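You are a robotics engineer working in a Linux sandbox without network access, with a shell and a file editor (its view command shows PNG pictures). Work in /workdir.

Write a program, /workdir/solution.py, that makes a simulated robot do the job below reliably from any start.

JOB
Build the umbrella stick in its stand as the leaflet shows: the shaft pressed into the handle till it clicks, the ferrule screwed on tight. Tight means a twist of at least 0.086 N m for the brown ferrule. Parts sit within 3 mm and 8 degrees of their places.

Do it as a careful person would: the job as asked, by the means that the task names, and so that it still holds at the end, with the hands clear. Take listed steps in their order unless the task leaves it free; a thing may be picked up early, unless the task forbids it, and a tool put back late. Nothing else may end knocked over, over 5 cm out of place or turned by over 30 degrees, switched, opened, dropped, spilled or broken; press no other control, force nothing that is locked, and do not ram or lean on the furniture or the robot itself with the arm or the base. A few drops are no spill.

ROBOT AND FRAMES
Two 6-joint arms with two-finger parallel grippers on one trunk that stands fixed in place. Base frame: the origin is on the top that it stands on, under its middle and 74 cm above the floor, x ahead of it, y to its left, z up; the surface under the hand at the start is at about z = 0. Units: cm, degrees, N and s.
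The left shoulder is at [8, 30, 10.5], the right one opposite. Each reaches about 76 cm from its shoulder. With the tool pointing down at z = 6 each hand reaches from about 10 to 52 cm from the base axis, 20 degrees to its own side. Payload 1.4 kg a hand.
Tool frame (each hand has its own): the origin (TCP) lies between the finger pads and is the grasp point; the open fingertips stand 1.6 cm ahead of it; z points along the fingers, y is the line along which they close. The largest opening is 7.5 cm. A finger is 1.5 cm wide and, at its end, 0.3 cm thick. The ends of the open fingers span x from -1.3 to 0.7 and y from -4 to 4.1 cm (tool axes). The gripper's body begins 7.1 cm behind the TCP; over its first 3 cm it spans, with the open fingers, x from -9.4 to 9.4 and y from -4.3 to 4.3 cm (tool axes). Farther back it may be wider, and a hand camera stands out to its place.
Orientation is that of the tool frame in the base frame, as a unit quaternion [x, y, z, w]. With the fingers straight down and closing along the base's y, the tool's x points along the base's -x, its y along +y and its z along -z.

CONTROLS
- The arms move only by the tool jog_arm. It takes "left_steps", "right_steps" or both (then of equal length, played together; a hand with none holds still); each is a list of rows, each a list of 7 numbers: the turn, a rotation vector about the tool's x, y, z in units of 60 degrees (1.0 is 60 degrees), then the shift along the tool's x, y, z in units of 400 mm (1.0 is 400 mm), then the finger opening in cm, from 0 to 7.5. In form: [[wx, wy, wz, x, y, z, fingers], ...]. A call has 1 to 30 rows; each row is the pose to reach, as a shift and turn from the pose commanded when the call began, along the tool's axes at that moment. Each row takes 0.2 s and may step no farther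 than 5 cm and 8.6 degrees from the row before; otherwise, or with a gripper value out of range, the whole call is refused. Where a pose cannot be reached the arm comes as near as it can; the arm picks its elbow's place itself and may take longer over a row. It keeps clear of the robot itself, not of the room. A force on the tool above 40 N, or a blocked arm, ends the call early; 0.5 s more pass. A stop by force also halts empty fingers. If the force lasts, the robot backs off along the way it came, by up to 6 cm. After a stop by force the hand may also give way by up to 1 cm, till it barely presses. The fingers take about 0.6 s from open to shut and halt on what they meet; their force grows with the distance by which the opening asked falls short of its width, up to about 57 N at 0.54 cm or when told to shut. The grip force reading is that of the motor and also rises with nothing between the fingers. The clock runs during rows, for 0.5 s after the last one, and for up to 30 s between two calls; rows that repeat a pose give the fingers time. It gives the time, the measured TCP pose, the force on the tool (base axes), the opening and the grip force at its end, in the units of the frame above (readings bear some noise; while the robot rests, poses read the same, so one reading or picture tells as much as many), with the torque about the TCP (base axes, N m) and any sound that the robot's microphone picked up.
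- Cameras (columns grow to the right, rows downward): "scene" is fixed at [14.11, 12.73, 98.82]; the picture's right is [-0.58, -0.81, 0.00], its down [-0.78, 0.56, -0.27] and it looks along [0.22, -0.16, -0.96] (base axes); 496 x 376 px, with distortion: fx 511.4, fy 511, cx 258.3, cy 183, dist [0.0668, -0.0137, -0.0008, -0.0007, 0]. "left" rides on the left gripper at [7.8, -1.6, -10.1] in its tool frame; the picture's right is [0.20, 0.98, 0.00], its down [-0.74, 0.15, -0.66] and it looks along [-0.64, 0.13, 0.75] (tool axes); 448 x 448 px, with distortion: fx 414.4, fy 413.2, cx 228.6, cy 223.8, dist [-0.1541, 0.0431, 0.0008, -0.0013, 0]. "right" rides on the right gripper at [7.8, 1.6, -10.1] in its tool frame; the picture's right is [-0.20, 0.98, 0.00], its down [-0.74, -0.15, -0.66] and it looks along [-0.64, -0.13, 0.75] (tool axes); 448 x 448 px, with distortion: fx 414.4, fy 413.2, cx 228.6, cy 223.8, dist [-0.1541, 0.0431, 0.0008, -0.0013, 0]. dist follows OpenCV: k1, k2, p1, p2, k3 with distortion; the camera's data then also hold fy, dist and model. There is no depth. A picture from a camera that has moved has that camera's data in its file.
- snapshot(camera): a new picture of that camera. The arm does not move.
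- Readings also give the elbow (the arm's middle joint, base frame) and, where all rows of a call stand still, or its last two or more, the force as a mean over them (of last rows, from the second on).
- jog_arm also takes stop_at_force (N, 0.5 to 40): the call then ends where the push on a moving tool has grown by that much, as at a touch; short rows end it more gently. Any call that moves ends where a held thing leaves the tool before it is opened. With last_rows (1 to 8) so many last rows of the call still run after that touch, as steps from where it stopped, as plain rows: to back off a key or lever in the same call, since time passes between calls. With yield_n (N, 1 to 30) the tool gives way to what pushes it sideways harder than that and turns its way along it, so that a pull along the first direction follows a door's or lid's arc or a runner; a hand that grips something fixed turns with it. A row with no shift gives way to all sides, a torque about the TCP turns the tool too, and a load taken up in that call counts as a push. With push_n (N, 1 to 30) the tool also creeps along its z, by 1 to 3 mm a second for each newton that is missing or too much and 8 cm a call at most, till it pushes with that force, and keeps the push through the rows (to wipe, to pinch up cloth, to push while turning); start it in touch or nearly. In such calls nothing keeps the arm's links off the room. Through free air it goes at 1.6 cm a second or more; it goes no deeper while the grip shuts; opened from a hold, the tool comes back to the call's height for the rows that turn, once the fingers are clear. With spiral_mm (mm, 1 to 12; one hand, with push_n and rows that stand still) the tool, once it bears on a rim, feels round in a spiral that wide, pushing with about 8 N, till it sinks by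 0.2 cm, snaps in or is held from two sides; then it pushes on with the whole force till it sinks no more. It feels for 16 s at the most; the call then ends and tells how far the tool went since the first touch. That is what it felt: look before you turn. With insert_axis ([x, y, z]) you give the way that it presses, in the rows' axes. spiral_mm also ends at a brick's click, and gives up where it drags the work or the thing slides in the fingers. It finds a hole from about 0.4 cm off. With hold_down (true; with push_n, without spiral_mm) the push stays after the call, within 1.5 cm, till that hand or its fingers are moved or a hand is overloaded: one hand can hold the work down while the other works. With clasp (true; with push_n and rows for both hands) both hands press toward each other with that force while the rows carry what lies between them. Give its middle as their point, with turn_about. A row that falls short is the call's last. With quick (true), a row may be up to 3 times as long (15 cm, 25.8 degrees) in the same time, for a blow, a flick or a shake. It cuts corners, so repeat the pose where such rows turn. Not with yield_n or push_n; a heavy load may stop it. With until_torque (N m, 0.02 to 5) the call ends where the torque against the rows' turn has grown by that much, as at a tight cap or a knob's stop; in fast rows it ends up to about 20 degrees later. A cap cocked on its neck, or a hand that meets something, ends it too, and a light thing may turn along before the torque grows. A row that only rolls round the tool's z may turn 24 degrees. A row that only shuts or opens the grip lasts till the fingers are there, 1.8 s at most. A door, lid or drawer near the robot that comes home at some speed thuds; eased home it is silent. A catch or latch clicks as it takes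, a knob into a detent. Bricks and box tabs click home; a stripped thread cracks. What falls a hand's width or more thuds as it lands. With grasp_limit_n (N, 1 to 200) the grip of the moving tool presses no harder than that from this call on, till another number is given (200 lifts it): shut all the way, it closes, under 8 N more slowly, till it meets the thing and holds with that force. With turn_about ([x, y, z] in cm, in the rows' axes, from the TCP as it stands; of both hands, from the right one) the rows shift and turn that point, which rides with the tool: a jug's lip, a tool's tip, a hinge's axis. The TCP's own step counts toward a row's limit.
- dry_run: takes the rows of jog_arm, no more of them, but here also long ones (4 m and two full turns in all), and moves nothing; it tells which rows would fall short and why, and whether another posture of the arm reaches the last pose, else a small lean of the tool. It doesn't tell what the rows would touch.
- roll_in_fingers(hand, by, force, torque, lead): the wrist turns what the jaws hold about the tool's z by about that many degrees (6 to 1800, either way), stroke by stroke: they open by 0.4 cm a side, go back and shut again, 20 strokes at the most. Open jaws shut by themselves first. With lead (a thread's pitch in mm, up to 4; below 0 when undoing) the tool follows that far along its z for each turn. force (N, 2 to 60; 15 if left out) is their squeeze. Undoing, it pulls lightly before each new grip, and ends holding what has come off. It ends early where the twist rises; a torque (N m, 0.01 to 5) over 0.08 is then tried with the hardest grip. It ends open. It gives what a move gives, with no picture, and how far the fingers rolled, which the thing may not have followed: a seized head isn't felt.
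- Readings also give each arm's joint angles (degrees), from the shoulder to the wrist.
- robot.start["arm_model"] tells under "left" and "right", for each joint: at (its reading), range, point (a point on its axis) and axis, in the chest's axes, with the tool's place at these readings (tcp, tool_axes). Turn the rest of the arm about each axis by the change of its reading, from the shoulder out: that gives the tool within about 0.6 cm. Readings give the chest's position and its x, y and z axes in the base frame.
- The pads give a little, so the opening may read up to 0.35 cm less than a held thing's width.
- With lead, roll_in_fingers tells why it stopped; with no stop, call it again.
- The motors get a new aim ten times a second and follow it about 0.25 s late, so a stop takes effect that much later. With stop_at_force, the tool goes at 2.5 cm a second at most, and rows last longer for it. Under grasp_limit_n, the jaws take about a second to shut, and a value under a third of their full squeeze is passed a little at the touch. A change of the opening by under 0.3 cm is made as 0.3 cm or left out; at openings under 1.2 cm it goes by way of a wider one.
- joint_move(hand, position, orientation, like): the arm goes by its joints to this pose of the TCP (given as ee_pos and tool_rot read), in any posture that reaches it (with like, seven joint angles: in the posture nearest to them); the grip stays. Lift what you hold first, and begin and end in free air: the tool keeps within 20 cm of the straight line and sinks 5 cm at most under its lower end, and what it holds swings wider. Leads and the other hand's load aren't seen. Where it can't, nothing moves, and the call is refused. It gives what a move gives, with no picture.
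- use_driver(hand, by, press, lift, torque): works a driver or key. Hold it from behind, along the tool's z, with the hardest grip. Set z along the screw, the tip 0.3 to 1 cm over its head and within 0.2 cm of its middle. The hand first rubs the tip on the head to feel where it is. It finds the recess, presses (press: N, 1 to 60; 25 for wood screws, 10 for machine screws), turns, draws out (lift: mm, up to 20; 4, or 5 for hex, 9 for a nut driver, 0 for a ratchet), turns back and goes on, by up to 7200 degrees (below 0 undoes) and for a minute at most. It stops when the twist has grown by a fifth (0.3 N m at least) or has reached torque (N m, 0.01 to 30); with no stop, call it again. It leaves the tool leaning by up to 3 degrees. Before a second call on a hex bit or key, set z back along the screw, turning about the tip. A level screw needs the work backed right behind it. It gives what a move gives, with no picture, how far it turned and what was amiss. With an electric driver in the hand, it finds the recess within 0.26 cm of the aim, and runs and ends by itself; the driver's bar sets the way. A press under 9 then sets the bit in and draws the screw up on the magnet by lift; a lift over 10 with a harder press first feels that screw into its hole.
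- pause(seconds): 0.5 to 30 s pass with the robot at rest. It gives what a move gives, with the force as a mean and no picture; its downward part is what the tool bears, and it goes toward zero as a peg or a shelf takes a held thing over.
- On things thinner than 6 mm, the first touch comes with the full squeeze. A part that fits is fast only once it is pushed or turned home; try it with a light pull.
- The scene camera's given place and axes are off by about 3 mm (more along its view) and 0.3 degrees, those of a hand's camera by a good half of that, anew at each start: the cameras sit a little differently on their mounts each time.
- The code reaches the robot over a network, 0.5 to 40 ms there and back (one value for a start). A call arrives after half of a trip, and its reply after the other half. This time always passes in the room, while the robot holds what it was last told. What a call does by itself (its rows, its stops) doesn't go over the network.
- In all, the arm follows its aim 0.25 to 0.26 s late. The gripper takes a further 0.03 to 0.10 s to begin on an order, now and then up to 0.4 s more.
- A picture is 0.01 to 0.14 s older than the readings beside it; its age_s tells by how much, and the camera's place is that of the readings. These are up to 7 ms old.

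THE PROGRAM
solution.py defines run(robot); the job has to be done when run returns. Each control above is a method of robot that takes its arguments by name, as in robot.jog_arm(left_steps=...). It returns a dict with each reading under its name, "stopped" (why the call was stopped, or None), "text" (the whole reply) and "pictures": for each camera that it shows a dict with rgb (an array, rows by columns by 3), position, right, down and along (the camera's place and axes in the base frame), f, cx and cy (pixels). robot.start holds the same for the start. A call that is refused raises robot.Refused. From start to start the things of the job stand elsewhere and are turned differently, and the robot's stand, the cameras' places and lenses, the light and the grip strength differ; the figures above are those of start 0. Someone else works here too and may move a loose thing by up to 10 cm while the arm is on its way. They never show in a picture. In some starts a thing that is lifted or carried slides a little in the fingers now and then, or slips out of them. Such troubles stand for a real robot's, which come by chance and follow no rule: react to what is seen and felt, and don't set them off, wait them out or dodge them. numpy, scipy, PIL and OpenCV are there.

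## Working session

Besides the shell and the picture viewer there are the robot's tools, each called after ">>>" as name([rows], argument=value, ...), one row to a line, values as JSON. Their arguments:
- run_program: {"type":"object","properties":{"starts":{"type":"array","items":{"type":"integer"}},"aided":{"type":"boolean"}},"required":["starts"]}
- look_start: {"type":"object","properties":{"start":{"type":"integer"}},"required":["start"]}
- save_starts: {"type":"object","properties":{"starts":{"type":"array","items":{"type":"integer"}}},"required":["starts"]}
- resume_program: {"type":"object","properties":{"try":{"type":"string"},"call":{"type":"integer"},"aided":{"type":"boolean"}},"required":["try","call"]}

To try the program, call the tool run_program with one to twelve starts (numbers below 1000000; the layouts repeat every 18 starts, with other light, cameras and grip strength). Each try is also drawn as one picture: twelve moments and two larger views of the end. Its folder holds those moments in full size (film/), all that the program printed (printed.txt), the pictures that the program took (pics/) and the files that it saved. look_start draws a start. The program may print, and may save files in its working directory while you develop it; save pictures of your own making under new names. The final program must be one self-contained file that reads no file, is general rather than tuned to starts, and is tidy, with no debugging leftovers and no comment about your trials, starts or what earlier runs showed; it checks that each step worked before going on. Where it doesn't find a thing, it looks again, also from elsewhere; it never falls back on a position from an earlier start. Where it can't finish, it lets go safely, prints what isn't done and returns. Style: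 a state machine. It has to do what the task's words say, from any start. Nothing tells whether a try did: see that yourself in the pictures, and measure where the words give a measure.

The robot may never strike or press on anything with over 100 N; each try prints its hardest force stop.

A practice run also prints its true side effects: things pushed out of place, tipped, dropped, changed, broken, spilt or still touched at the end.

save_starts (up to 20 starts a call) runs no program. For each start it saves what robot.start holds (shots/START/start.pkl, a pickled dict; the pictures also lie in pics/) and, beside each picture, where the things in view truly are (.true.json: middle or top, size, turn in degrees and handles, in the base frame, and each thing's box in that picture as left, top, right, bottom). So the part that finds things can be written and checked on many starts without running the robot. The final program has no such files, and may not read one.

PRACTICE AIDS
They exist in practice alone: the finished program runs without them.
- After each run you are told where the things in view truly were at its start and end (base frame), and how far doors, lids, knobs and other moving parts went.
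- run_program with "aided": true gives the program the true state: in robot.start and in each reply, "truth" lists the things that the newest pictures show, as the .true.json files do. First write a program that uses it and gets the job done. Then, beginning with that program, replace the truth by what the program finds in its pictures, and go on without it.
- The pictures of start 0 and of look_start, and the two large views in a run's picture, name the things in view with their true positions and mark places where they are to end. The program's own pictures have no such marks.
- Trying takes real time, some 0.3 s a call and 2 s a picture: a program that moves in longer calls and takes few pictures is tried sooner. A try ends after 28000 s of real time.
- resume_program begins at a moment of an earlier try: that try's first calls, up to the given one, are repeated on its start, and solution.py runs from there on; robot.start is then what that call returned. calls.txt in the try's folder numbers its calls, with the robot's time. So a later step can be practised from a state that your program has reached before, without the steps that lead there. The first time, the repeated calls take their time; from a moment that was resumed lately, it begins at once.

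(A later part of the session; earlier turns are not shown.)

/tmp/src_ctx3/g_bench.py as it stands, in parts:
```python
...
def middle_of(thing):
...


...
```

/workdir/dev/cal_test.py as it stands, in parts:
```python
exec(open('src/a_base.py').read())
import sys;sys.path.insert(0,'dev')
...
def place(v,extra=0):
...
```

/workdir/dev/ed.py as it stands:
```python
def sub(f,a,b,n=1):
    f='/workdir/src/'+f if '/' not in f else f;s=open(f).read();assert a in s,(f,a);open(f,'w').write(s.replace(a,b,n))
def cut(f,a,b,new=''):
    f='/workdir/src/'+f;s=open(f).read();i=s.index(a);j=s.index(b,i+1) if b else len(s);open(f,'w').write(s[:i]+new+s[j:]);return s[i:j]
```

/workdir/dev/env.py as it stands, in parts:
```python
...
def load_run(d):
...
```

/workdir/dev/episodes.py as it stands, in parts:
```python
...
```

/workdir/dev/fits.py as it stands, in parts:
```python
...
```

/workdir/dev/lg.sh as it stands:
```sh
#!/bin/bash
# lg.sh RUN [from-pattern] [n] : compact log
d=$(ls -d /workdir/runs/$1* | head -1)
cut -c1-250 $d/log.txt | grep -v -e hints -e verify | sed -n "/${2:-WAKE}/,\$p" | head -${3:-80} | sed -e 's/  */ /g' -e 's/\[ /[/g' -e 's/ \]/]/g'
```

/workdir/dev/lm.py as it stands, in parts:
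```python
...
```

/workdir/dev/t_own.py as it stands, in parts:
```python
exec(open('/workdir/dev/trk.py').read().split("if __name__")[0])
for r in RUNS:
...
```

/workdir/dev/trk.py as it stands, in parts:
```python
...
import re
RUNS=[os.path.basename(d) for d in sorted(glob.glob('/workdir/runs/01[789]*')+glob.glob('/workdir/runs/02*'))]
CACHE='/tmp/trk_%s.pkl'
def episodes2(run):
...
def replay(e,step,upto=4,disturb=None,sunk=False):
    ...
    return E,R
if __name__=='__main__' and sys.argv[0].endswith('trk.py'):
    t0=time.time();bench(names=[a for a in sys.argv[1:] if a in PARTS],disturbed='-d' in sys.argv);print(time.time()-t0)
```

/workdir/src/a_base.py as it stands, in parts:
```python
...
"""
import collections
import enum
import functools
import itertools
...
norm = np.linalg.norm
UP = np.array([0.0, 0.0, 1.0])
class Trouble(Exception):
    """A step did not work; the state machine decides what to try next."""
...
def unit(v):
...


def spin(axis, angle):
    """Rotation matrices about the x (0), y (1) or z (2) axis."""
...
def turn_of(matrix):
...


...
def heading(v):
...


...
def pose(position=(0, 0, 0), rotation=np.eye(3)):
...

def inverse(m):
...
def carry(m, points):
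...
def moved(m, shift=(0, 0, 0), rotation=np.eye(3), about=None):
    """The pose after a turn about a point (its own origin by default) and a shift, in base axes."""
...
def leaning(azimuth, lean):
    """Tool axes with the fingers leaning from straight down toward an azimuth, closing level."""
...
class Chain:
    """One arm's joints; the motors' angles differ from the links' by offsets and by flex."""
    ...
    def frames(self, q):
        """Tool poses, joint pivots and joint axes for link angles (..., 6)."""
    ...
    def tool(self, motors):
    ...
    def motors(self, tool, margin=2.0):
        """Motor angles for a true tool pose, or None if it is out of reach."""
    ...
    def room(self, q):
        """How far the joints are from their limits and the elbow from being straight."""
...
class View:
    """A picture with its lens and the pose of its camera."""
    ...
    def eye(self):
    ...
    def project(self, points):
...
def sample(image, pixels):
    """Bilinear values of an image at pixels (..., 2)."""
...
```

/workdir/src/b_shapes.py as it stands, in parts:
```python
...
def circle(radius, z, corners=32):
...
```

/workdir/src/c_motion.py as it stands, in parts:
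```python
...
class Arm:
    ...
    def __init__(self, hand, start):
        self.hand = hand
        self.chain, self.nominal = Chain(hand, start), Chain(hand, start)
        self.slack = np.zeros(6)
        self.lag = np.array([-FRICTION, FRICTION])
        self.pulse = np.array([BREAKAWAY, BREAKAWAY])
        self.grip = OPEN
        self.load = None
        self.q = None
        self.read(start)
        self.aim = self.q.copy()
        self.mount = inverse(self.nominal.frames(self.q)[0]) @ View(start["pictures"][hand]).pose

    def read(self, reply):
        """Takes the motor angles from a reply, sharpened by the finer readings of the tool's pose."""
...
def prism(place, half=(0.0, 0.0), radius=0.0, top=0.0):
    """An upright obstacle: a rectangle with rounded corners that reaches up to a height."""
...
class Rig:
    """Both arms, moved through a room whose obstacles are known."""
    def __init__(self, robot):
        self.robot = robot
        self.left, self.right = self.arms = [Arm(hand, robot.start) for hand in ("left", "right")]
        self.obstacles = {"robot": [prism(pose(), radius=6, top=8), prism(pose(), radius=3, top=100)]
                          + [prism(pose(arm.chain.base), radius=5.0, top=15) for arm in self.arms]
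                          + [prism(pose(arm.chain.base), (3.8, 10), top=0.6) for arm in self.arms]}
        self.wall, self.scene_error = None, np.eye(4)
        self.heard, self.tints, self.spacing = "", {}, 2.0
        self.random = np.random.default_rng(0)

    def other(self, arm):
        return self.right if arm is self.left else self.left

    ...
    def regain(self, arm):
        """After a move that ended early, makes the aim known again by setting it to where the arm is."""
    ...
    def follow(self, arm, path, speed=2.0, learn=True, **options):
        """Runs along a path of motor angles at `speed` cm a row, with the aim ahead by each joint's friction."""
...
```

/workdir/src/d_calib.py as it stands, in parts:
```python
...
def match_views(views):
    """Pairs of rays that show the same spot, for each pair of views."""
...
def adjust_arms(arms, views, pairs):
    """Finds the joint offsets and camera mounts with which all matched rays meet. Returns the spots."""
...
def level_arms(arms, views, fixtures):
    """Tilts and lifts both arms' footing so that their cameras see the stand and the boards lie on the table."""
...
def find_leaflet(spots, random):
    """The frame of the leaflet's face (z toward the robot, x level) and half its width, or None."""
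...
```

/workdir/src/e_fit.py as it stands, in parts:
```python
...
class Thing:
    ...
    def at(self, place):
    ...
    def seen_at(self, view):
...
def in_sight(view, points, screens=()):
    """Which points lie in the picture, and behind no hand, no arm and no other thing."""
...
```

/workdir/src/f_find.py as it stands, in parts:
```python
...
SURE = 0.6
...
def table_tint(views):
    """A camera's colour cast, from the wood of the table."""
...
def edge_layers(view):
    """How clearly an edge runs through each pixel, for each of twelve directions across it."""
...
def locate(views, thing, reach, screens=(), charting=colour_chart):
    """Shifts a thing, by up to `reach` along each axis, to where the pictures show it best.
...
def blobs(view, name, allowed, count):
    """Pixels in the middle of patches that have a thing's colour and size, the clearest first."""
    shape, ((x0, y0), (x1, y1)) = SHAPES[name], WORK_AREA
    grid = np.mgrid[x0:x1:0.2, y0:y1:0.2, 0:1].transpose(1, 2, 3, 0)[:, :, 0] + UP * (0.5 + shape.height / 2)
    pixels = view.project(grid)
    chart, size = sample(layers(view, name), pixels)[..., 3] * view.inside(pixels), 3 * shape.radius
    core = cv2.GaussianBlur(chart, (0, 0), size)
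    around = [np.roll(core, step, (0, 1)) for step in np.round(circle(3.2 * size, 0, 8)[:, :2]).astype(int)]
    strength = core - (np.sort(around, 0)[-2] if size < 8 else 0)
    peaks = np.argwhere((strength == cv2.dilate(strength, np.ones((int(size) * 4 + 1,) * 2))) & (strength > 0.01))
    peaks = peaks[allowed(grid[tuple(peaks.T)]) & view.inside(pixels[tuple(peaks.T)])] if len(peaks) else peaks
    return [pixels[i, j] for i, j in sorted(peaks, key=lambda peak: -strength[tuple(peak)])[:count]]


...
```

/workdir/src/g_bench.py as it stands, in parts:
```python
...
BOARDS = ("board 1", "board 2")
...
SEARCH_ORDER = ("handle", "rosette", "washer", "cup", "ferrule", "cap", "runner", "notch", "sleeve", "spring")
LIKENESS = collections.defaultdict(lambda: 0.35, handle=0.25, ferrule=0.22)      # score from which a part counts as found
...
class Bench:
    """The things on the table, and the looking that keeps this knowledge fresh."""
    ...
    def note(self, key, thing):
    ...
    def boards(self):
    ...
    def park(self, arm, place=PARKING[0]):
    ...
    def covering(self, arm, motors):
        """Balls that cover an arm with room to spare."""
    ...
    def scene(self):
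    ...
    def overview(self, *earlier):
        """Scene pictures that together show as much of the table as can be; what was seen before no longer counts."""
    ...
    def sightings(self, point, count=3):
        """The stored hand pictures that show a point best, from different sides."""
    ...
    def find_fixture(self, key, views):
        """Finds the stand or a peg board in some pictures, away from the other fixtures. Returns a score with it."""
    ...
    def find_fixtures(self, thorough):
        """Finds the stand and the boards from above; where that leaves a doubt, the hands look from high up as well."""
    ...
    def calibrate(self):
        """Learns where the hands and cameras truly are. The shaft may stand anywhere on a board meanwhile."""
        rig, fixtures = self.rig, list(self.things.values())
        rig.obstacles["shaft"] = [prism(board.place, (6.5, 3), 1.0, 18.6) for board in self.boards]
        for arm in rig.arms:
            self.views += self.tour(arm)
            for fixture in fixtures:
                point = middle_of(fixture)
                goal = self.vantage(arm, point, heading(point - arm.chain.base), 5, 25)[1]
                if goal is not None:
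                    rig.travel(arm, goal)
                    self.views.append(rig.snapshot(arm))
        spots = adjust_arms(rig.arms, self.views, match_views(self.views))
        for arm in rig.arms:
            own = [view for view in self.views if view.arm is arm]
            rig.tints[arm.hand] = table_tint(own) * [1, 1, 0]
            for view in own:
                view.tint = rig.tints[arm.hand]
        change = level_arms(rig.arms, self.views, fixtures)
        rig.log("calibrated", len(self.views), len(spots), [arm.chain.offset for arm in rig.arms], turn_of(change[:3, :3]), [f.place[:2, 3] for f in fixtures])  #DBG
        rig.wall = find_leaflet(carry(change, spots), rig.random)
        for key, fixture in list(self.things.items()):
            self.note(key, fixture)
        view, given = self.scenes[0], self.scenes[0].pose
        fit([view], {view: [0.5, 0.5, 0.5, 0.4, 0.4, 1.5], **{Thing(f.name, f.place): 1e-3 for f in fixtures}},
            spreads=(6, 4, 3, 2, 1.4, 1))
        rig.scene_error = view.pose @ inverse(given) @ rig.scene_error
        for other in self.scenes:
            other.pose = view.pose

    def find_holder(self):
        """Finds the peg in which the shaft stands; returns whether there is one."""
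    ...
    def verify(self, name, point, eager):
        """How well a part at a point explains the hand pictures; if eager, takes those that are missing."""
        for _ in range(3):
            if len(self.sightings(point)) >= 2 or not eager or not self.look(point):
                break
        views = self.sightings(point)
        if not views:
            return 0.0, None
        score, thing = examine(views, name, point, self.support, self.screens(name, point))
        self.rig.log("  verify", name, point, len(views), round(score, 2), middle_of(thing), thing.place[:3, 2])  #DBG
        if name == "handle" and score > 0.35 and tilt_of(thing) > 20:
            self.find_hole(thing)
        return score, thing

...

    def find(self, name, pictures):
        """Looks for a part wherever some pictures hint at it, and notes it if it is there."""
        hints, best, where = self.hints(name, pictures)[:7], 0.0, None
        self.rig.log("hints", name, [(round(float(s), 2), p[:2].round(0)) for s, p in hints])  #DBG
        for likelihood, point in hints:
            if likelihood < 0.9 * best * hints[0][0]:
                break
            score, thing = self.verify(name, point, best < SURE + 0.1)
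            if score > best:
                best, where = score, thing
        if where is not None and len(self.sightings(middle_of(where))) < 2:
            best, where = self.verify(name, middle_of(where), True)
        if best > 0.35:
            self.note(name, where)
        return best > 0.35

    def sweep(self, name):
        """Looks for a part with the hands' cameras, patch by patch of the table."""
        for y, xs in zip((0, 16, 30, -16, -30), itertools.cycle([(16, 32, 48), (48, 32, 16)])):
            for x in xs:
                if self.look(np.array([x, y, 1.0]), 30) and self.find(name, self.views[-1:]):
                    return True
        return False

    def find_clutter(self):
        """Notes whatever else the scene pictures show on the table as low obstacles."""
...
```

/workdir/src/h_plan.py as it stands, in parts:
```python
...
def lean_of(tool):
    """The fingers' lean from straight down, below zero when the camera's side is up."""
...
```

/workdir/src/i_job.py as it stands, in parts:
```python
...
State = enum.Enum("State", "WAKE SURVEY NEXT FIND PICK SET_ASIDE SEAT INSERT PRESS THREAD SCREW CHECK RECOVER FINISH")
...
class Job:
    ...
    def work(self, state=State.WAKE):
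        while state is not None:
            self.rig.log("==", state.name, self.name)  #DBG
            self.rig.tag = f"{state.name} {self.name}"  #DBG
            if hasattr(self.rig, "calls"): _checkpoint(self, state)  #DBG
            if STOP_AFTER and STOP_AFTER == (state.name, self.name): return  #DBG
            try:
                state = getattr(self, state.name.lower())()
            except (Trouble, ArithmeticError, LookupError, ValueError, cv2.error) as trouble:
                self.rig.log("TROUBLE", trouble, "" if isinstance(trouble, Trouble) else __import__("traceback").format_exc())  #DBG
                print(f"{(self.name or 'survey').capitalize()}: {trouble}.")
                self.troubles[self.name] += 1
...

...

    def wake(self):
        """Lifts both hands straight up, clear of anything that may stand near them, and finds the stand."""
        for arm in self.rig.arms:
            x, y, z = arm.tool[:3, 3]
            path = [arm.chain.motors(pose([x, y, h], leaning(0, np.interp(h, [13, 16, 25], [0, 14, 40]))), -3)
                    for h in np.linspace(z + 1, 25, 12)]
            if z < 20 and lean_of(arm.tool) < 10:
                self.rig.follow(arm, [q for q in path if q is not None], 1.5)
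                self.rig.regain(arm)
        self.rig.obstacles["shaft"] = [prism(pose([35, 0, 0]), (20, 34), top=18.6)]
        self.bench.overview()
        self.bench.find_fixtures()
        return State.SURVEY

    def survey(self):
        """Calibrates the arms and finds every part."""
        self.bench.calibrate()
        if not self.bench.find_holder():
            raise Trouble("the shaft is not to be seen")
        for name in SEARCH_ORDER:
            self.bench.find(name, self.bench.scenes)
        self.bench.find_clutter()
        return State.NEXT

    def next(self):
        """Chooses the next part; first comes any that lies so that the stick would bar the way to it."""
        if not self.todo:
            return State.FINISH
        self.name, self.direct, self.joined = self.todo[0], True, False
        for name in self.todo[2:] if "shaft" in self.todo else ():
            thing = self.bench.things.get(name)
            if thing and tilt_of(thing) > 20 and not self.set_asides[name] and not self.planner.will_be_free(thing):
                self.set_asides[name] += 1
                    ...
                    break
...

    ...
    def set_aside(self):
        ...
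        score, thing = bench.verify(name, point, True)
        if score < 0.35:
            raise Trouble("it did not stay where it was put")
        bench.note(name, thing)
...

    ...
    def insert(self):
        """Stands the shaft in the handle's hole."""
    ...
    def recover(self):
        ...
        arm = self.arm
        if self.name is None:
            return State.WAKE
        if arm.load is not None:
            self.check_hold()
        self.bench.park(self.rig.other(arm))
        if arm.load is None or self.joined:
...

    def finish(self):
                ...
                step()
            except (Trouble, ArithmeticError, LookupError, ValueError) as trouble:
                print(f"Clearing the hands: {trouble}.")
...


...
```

```bash
cd /workdir && cat > dev/level_test.py <<'EOF'
import sys,re;sys.path.insert(0,'/workdir/dev')
from env import *
import env
from multiprocessing import Pool
def one(run):
    s,V,X=load_run(run)
    class R: start=s
    rig=Rig(R);b=Bench(rig);rig.log=lambda *a:None;A={a.hand:a for a in rig.arms}
    call=int(re.search(r'\[(\d+) \d+s\] calibrated',open(f'/workdir/runs/{run}/log.txt').read())[1])
    H=[v for v in V if v.hand and v.call<=call];S=[v for v in V if not v.hand and v.call<=call]
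    for v in H:v.arm=A[v.hand]
    for v in S:
        v.pose=v.given
        for a in rig.arms: a.q=v.arms[a.hand]['q']
        v.balls=[b.covering(a,a.q) for a in rig.arms]
    b.scenes=S;out=[run]
    rig.tints['scene']=table_tint(S)
    for key in('stand',*BOARDS):
        sc,t=b.find_fixture(key,S);b.note(key,t);out.append('%.2f'%sc)
    adjust_arms(rig.arms,H,match_views(H))
    for a in rig.arms:
        own=[v for v in H if v.arm is a];t=table_tint(own)*[1,1,0]
        for v in own:v.tint=t
    F=list(b.things.values());before=[f.place[:3,3].copy() for f in F]
    ch=level_arms(rig.arms,H,F);out.append('tilt %.1f dz %.1f'%(norm(turn_of(ch[:3,:3])),carry(ch,[30,0,0])[2]))
    for f,p in zip(F,before):
        g=f.at(f.place);sc,u=locate(H,g,(.3,.3,.3));e=locate(H,f.at(f.place),(.2,.2,.2),charting=edge_chart)[0];out.append('%s %.2f e%.2f n%d moved %.1f'%(f.name,sc,e,len(u),norm(f.place[:3,3]-p)))
        g=f.at(moved(f.place,(0,0,0),spin(2,40)));locate(H,g,(2,2,1.5));out.append('(false %.2f)'%locate(H,g,(.3,.3,.3))[0])
    return ' '.join(out)
if __name__=='__main__':
    for r in Pool(2).imap(one,[os.path.basename(d) for d in sorted(glob.glob('/workdir/runs/01[78]*'))]): print(r,flush=True)
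EOF
OMP_NUM_THREADS=1 timeout 570 python dev/level_test.py 2>&1 | tail -30
```

```text
017_start18 0.96 0.92 0.88 tilt 0.6 dz 0.2 stand 0.59 e0.69 n9 moved 1.2 (false 0.17) board 0.36 e0.67 n8 moved 1.3 (false 0.09) board 0.36 e0.68 n5 moved 1.3 (false 0.10)
017_start22 0.96 0.93 0.85 tilt 1.1 dz 0.3 stand 0.47 e0.69 n9 moved 0.9 (false 0.16) board 0.34 e0.68 n5 moved 1.2 (false 0.10) board 0.30 e0.70 n6 moved 0.7 (false 0.10)
017_start25 0.92 0.90 0.75 tilt 1.0 dz 0.5 stand 0.47 e0.62 n6 moved 1.8 (false 0.16) board 0.27 e0.58 n4 moved 1.0 (false 0.10) board 0.20 e0.58 n4 moved 2.3 (false 0.07)
017_start26 0.95 0.93 0.88 tilt 1.1 dz 0.2 stand 0.51 e0.70 n9 moved 0.9 (false 0.19) board 0.36 e0.67 n8 moved 0.9 (false 0.11) board 0.34 e0.69 n5 moved 1.0 (false 0.08)
017_start31 0.85 0.92 0.90 tilt 0.9 dz 0.4 stand 0.49 e0.63 n7 moved 0.6 (false 0.16) board 0.37 e0.73 n7 moved 0.5 (false 0.10) board 0.37 e0.67 n5 moved 0.7 (false 0.10)
017_start32 0.96 0.92 0.88 tilt 0.9 dz 0.4 stand 0.51 e0.74 n7 moved 0.4 (false 0.17) board 0.39 e0.69 n5 moved 0.4 (false 0.15) board 0.36 e0.64 n3 moved 0.7 (false 0.07)
018_start55 0.96 0.93 0.89 tilt 1.2 dz 0.5 stand 0.38 e0.56 n5 moved 0.9 (false 0.15) board 0.35 e0.59 n5 moved 0.8 (false 0.11) board 0.38 e0.52 n2 moved 1.0 (false 0.07)
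018_start56 0.96 0.92 0.89 tilt 1.1 dz 0.3 stand 0.61 e0.66 n8 moved 0.9 (false 0.14) board 0.33 e0.66 n6 moved 0.9 (false 0.10) board 0.38 e0.69 n4 moved 0.7 (false 0.09)
018_start57 0.96 0.89 0.88 tilt 1.5 dz 0.4 stand 0.56 e0.60 n5 moved 1.5 (false 0.14) board 0.31 e0.64 n6 moved 1.4 (false 0.09) board 0.38 e0.64 n5 moved 1.6 (false 0.09)
018_start60 0.96 0.93 0.87 tilt 0.9 dz 0.5 stand 0.44 e0.70 n8 moved 0.8 (false 0.16) board 0.36 e0.68 n4 moved 1.0 (false 0.11) board 0.29 e0.69 n6 moved 0.8 (false 0.08)
018_start61 0.93 0.89 0.75 tilt 1.0 dz 0.5 stand 0.52 e0.66 n6 moved 1.0 (false 0.16) board 0.29 e0.64 n4 moved 0.6 (false 0.10) board 0.20 e0.59 n4 moved 1.3 (false 0.08)
018_start63 0.96 0.93 0.86 tilt 1.4 dz 0.7 stand 0.57 e0.76 n8 moved 0.9 (false 0.14) board 0.32 e0.68 n7 moved 0.8 (false 0.10) board 0.35 e0.69 n6 moved 0.9 (false 0.09)
018_start64 0.96 0.92 0.84 tilt 0.6 dz 0.1 stand 0.53 e0.64 n8 moved 0.4 (false 0.16) board 0.33 e0.66 n6 moved 0.3 (false 0.09) board 0.39 e0.66 n5 moved 0.5 (false 0.11)
018_start66 0.89 0.80 0.67 tilt 1.2 dz 0.4 stand 0.61 e0.62 n4 moved 1.0 (false 0.15) board 0.33 e0.64 n6 moved 0.7 (false 0.12) board 0.28 e0.64 n8 moved 1.1 (false 0.08)
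018_start69 0.96 0.93 0.88 tilt 1.1 dz 0.3 stand 0.58 e0.65 n8 moved 0.7 (false 0.14) board 0.38 e0.67 n5 moved 0.6 (false 0.10) board 0.33 e0.69 n6 moved 0.9 (false 0.09)
018_start70 0.96 0.92 0.89 tilt 0.9 dz 0.3 stand 0.57 e0.63 n7 moved 0.9 (false 0.15) board 0.15 e0.67 n5 moved 0.8 (false 0.07) board 0.28 e0.69 n4 moved 0.9 (false 0.08)
018_start71 0.96 0.92 0.82 tilt 0.7 dz 0.5 stand 0.54 e0.65 n7 moved 0.0 (false 0.16) board 0.35 e0.62 n6 moved 0.2 (false 0.08) board 0.27 e0.62 n3 moved 0.2 (false 0.07)
```

```bash
cd /workdir && python - <<'EOF'
import sys;sys.path.insert(0,'dev')
from ed import sub,cut
sub('c_motion.py','''        self.hand = hand
        self.chain, self.nominal = Chain(hand, start), Chain(hand, start)
''','''        self.hand, self.nominal = hand, Chain(hand, start)
''')
sub('c_motion.py','''        self.mount = inverse(self.nominal.frames(self.q)[0]) @ View(start["pictures"][hand]).pose
''','''        self.nominal_mount = inverse(self.nominal.frames(self.q)[0]) @ View(start["pictures"][hand]).pose
        self.chain, self.mount = copy.copy(self.nominal), self.nominal_mount
''')
sub('a_base.py','import collections\n','import collections\nimport copy\n')
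cut('c_motion.py','''        self.obstacles = {"robot"''','    def other(self','''        self.heard, self.spacing, self.random = "", 2.0, np.random.default_rng(0)
        self.reset()

    def reset(self):
        """Forgets the calibration and the room."""
        for arm in self.arms:
            arm.chain, arm.mount = copy.copy(arm.nominal), arm.nominal_mount
        self.obstacles = {"robot": [prism(pose(), radius=6, top=8), prism(pose(), radius=3, top=100)]
                          + [prism(pose(arm.chain.base), radius=5.0, top=15) for arm in self.arms]
                          + [prism(pose(arm.chain.base), (3.8, 10), top=0.6) for arm in self.arms]}
        self.wall, self.scene_error, self.tints = None, np.eye(4), {}

''')
cut('i_job.py','    def wake(self):','    def next(self):','''    def wake(self):
        """Lifts both hands straight up, clear of anything that may stand near them, and finds the stand and the boards."""
        self.rig.reset()
        self.bench.things.clear()
        first = self.bench.scene()
        for arm in self.rig.arms:
            x, y, z = arm.tool[:3, 3]
            path = [arm.chain.motors(pose([x, y, h], leaning(0, np.interp(h, [13, 16, 25], [0, 14, 40]))), -3)
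                    for h in np.linspace(z + 1, 25, 12)]
            if z < 20 and lean_of(arm.tool) < 10 and not self.troubles:
                self.rig.follow(arm, [q for q in path if q is not None], 1.5)
                self.rig.regain(arm)
        self.rig.obstacles["shaft"] = [prism(pose([35, 0, 0]), (20, 34), top=18.6)]
        self.bench.overview(first)
        self.bench.find_fixtures(thorough=bool(self.troubles))
        return State.SURVEY

    def survey(self):
        """Calibrates the arms and finds every part."""
        bench = self.bench
        bench.calibrate()
        tour = list(bench.views)
        if not bench.find_holder():
            raise Trouble("the shaft is not to be seen")
        for name in SEARCH_ORDER:
            if bench.find(name, bench.scenes) < 0.5:
                bench.find(name, bench.scenes + tour) or bench.sweep(name)
        bench.find_clutter()
        return State.NEXT

''')
cut('g_bench.py','    def find(self, name, pictures):','    def sweep(','''    def find(self, name, pictures):
        """Looks for a part wherever some pictures hint at it. If it is there, notes it and returns its score."""
        hints, best, where = self.hints(name, pictures)[:7], 0.0, None
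        self.rig.log("hints", name, [(round(float(s), 2), p[:2].round(0)) for s, p in hints])  #DBG
        for likelihood, point in hints:
            if likelihood < 0.9 * best * hints[0][0]:
                break
            score, thing = self.verify(name, point, best < SURE + 0.1)
            if score > best:
                best, where = score, thing
        if where is not None and len(self.sightings(middle_of(where))) < 2:
            best, where = self.verify(name, middle_of(where), True)
        if best < LIKENESS[name]:
            return 0.0
        self.note(name, where)
        return best

''')
sub('g_bench.py','if name == "handle" and score > 0.35 and','if name == "handle" and score > LIKENESS[name] and')
sub('i_job.py','        if score < 0.35:\n','        if score < LIKENESS[name]:\n')
sub('g_bench.py','''        rig.wall = find_leaflet(''','''        clearest = [locate(self.views, f.at(f.place), (0.2, 0.2, 0.2), charting=edge_chart)[0] for f in fixtures]
        if min(clearest) < 0.4 or norm(turn_of(change[:3, :3])) > 4:
            raise Trouble("the hands' cameras do not agree with the picture from above")
        rig.wall = find_leaflet(''')
sub('g_bench.py','clearest','scores',2)
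sub('i_job.py','except (Trouble, ArithmeticError, LookupError, ValueError, cv2.error) as trouble:','except Exception as trouble:')
sub('i_job.py','except (Trouble, ArithmeticError, LookupError, ValueError) as trouble:','except Exception as trouble:')
EOF
grep -n "LIKENESS" src/*.py
```

```text
src/g_bench.py:9:LIKENESS = collections.defaultdict(lambda: 0.35, handle=0.25, ferrule=0.22)      # score from which a part counts as found
src/g_bench.py:302:        if name == "handle" and score > LIKENESS[name] and tilt_of(thing) > 20:
src/g_bench.py:337:        if best < LIKENESS[name]:
src/i_job.py:207:        if score < LIKENESS[name]:
```

```bash
cd /workdir && python - <<'EOF'
import sys;sys.path.insert(0,'dev')
from ed import sub,cut
cut('g_bench.py','    def find(self, name, pictures):','    def sweep(','''    def find(self, name, pictures, known=0.0):
        """Looks for a part wherever some pictures hint at it, and notes it if it beats a known score. Returns the score."""
        hints, best, where = self.hints(name, pictures)[:7], known, None
        self.rig.log("hints", name, [(round(float(s), 2), p[:2].round(0)) for s, p in hints])  #DBG
        for likelihood, point in hints:
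            if likelihood < 0.9 * best * hints[0][0]:
                break
            score, thing = self.verify(name, point, best < SURE + 0.1)
            if score > best:
                best, where = score, thing
        if where is not None and len(self.sightings(middle_of(where))) < 2:
            best, where = self.verify(name, middle_of(where), True)
        if best <= max(known, LIKENESS[name]):
            return known
        self.note(name, where)
        return best

''')
sub('i_job.py','''            if bench.find(name, bench.scenes) < 0.5:
                bench.find(name, bench.scenes + tour) or bench.sweep(name)
''','''            score = bench.find(name, bench.scenes)
            if score < LIKENESS[name] + 0.15 and not bench.find(name, tour, score):
                bench.sweep(name)
''')
sub('i_job.py',' and not self.troubles:',':')
sub('i_job.py','''        if self.name is None:
            return State.WAKE
''','''        if self.name is None:
            for arm in self.rig.arms:
                self.bench.park(arm)
            return State.WAKE
''')
EOF
cat dev/slides.py; for r in runs/017* runs/018*; do python dev/slides.py $(basename $r) 2>&1 | head -3 | cut -c1-330; done
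```

```text
import re,glob,sys,numpy as np
for d in sorted(sum([glob.glob('/workdir/runs/'+a+'*') for a in sys.argv[1:]],[])):
    st='';sunk=False;out=[]
    for l in open(d+'/log.txt'):
        if '== ' in l: st=l.split('== ')[1].strip();sunk=False;n=0
        if ' sank ' in l: sunk=True
        m=re.search(r'measure (\d+).*held \[([^\]]*)\] (\S+) target',l)
        if m and not sunk:
            h=np.array(m[2].split(),float);n+=1
            if np.hypot(h[0],h[2])>(.35 if n==1 else .2) or abs(float(m[3]))>3.5: out.append(f"{st.split()[1]}#{n} {m[1]} ({h[0]:.2f},{h[2]:.2f},{m[3]})")
    print(d.split('/')[-1],*out,sep='  ')
017_start18  spring#1 33 (-0.06,-0.45,-0.0)  notch#1 71 (-0.10,-0.05,5.9)
017_start22  notch#1 65 (-0.20,-0.01,-15.5)
017_start25  handle#1 9 (0.17,-0.33,0.6)  spring#1 39 (0.25,-0.37,-0.1)  notch#1 73 (-0.23,0.39,-0.9)  notch#3 75 (-0.26,-0.37,0.2)  rosette#4 111 (-0.47,0.11,-1.1)  cap#1 138 (-0.36,0.52,-0.7)
017_start26  notch#1 67 (0.19,-0.23,17.3)
017_start31  spring#1 30 (0.31,-0.45,-0.1)  runner#1 43 (-0.68,0.63,-8.2)  notch#1 67 (-0.08,-0.56,22.6)
017_start32  shaft#2 12 (-0.22,-0.10,-0.1)  notch#1 73 (0.18,-0.44,15.1)
018_start55  handle#1 3 (-0.24,0.31,-0.3)  runner#1 47 (-0.19,0.82,0.1)  washer#2 83 (-0.18,0.26,-0.5)
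018_start56  runner#1 48 (0.26,-0.28,-1.0)
018_start57  shaft#2 12 (0.21,0.03,-0.4)  shaft#3 13 (0.12,0.24,-1.0)  spring#1 31 (-0.38,0.04,-0.0)  spring#2 32 (0.22,0.17,-0.0)  runner#1 48 (-0.19,0.32,0.1)  washer#1 81 (-0.35,0.53,-0.7)  washer#2 82 (0.13,-0.18,0.5)  cap#1 101 (-0.13,0.29,-9.7)
018_start60  handle#1 3 (0.16,-0.32,-0.2)  shaft#1 11 (-0.10,-0.35,0.2)  shaft#2 12 (0.02,0.25,-0.8)  spring#1 34 (0.05,-0.42,0.1)  runner#3 50 (0.16,-0.44,2.4)
018_start61  shaft#1 17 (-0.33,-0.24,-1.5)  spring#3 38 (0.21,0.24,-0.0)  notch#1 78 (-0.32,0.44,-12.1)
018_start63  handle#1 3 (0.17,-0.31,-0.1)  spring#1 32 (-0.14,-0.37,0.0)
018_start64
018_start66
018_start69  shaft#1 12 (-0.36,-0.15,-0.1)
018_start70  shaft#1 11 (-0.45,0.89,-5.3)  shaft#2 12 (0.15,0.18,-1.1)  shaft#4 14 (0.09,0.19,-0.6)  runner#1 58 (0.06,0.38,-0.1)  washer#1 92 (-0.31,0.22,0.2)  rosette#1 105 (-0.38,0.26,-0.1)  cap#1 114 (0.06,0.08,-10.0)
018_start71
```

```bash
cd /workdir && python dev/fits.py 018_start70 11 12 13 14 -f 2>&1 | tail -3; dev/lg.sh 018_start70 "PICK shaft" 22
```

```text
[107 226s] == PICK shaft
[107 226s] grasp right True lean 57 world 57 az 60 open 2.5 [30.74 15.98 0.9]
[112 240s] glance 8 0.61 [0.06 -0.02 -0.38] [0. 0. -0.01] <30.5 16.1 9.7 t2 y-82>
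[114 242s] glance 9 0.51 [-0.06 -0. 0.22] [0. -0. 0.03] <30.5 16.1 9.7 t2 y-82>
[119 248s] gripped 0.66 53.0
[121 252s] lifted 10 0.7 0.57 <30.3 15.8 11.5 t2 y-77>
[121 252s] == INSERT shaft
[125 260s] measure 11 [0.5 0.54 0.54 0.53 0.45 0.57 0.35 0.54 0.34] held [-0.45 0.01 0.89] -5.3 target [0.14 -0.07 0.03] [-0.1 0.] [0.8 0. 0.6 0.4] rel [0.07 1.22 8.75] tilt 5.8 <29.9 0.1 15.5 t4 y-85>
[128 262s] measure 12 [0.72 0.65 0.6] held [0.15 -0.01 0.18] -1.1 target [0.14 0.02 0.05] [0.2 0.5] [0.8 0. 0.6 0.4] rel [0.35 1.23 8.09] tilt 4.6 <30.5 0.4 15.2 t2 y-85>
[128 262s] settle 0 18.5
[136 278s] settle 8 20.7
[138 278s] measure 13 [0.7 0.64 0.59] held [0.05 0.01 -0.07] 0.6 target [0.05 -0.09 -0.06] [0.4 0.3] [0.8 0. 0.5 0.4] rel [0.39 1.02 8.11] tilt 2.1 <30.7 0.4 15.2 t1 y-86>
[138 278s] settle 0 13.9
[146 293s] settle 8 20.1
[148 293s] measure 14 [0.7 0.64 0.6] held [0.09 -0.01 0.19] -0.6 target [0.09 -0.1 0.05] [0.9 0.2] [0.8 0. 0.6 0.4] rel [0.47 1.15 7.89] tilt 3.5 <30.8 0.2 15.2 t2 y-87>
[148 293s] settle 0 14.5
[156 309s] settle 8 20.4
[158 309s] measure 15 [0.71 0.65 0.6] held [0.16 -0. 0.09] -0.1 target [-0.01 -0.07 -0.02] [1.2 0.1] [0.8 0. 0.6 0.4] rel [0.54 1.01 7.71] tilt 3.4 <30.9 0.0 15.2 t2 y-88>
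[158 309s] settle 0 12.3
[166 323s] settle 8 18.7
[168 323s] measure 16 [0.7 0.63 0.59] held [0.14 0.01 -0.01] 0.6 target [0.06 -0.05 0.04] [1.3 -0.1] [0.8 0. 0.5 0.4] rel [0.43 0.82 7.56] tilt 2.4 <31.0 -0.1 15.2 t2 y-89>
[168 323s] settle 0 9.0
```

View /workdir/v/a.png

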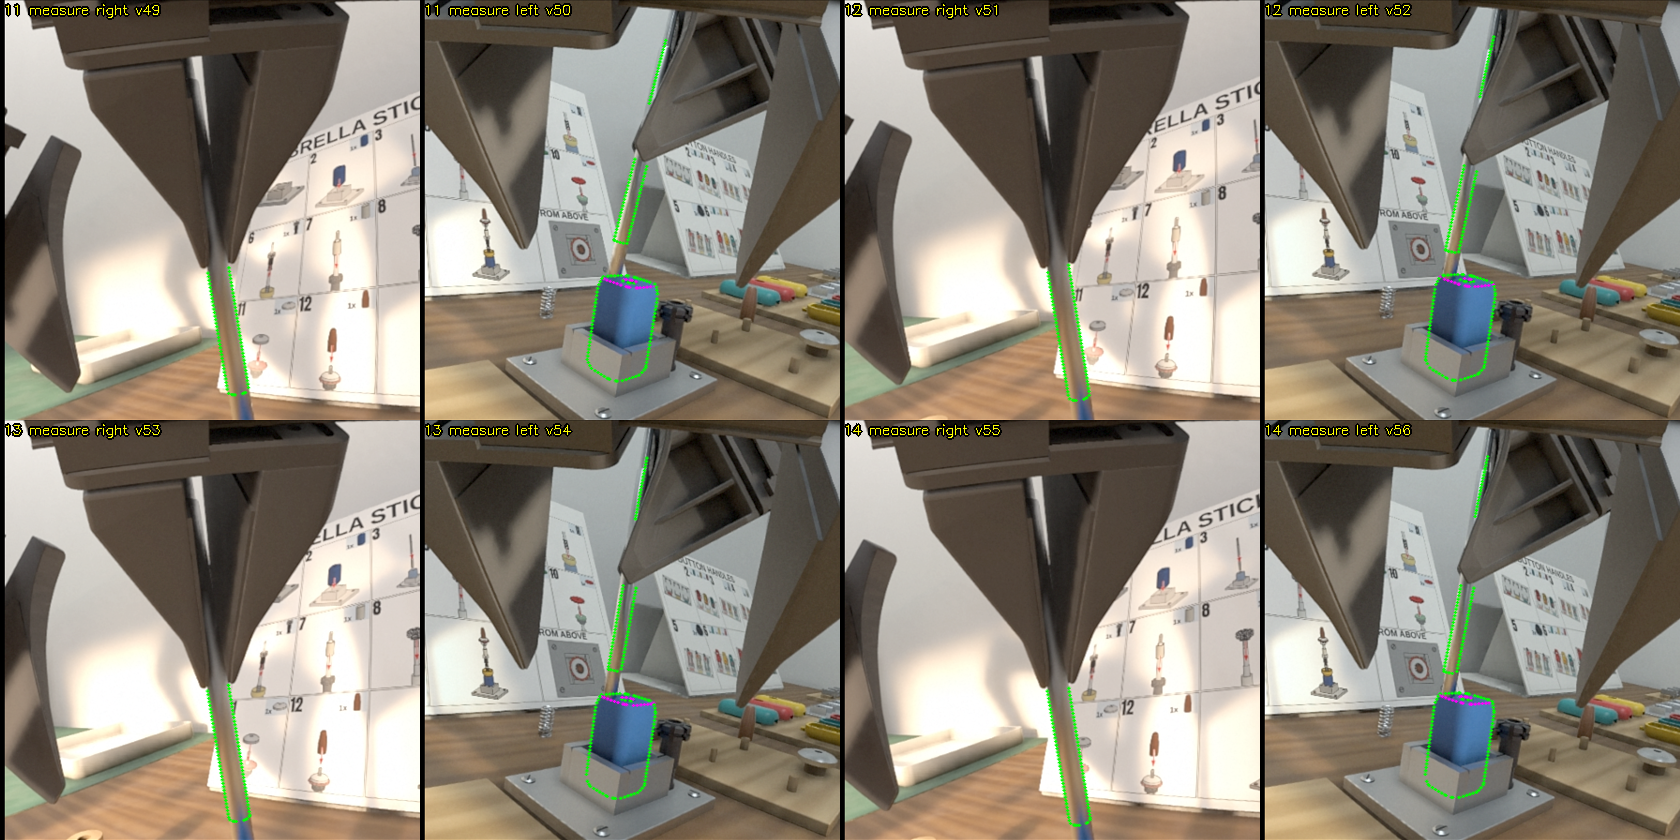

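```bash
cd /workdir && cat > dev/foot_test.py <<'EOF'
exec(open('/workdir/dev/trk.py').read().split("if __name__=='__main__' and")[0])
def profile(views, rod, screens):
    levels=np.arange(3.5,-4.5,-0.05);out=[]
    for view in views:
        place=rod.seen_at(view);axis=carry(place,np.outer(levels,UP))
        side=rod.shape.radius*unit(np.cross(place[:3,2],view.eye-axis))
        pixels=view.project([axis+side,axis-side])
        e=sample(edge_layers(view)[round(heading(pixels[0,0]-pixels[1,0])/15)%12],pixels)
        out.append((e,in_sight(view,axis,screens)))
    return levels,out
E=[e for r in RUNS for e in episodes2(r) if e['name']=='shaft']
ims=[];L=[]
for e in E:
    for r in replay(e,default,2)[:1]:
        lv,P=profile(r['vs'],r['things'][0],r['things'][1:])
        im=np.full((130,480,3),255,np.uint8)
        for j,(ed,seen) in enumerate(P):
            for sd,col in zip(ed,[(255,0,0),(0,0,255)]):
                for k in range(len(lv)):
                    if seen[k]: cv2.circle(im,(3*k,int(62+65*j-55*sd[k])),1,col,-1)
            cv2.line(im,(0,62+65*j),(480,62+65*j),(200,200,200))
        x=int((3.5+r['z'])*60);cv2.line(im,(x,0),(x,130),(0,160,0));cv2.putText(im,e['run'],(330,12),0,.45,(0,0,0),1);ims.append(im)
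while len(ims)%3: ims.append(ims[0]*0)
cv2.imwrite('v/a.png',np.vstack([np.hstack(ims[i:i+3]) for i in range(0,len(ims),3)]))
EOF
OMP_NUM_THREADS=1 python dev/foot_test.py 2>&1 | tail
```

```text
Traceback (most recent call last):
  File "/workdir/dev/foot_test.py", line 11, in <module>
    E=[e for r in RUNS for e in episodes2(r) if e['name']=='shaft']
                                ~~~~~~~~~^^^
  File "<string>", line 15, in episodes2
IndexError: list index out of range
```

View /workdir/v/a.png

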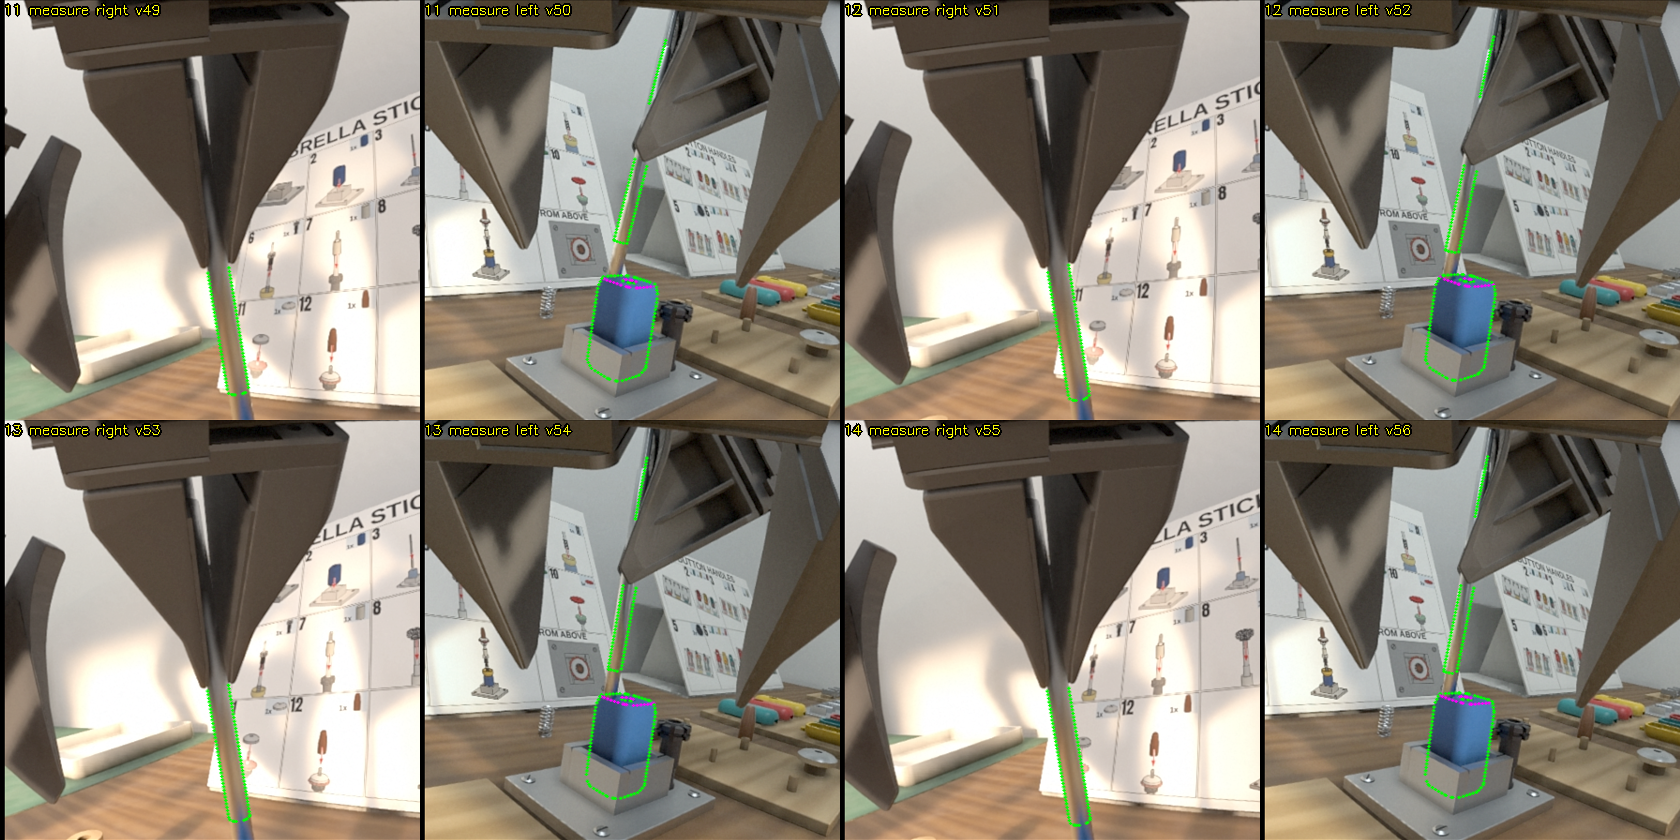

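```bash
cd /workdir && python - <<'EOF'
import sys;sys.path.insert(0,'dev')
from ed import sub
sub('/workdir/dev/trk.py',"+glob.glob('/workdir/runs/02*'))]","+glob.glob('/workdir/runs/02*')) if glob.glob(d+'/ck_*NEXT_None*')]")
EOF
OMP_NUM_THREADS=1 python dev/foot_test.py 2>&1 | tail
```

```text
(no output)
```

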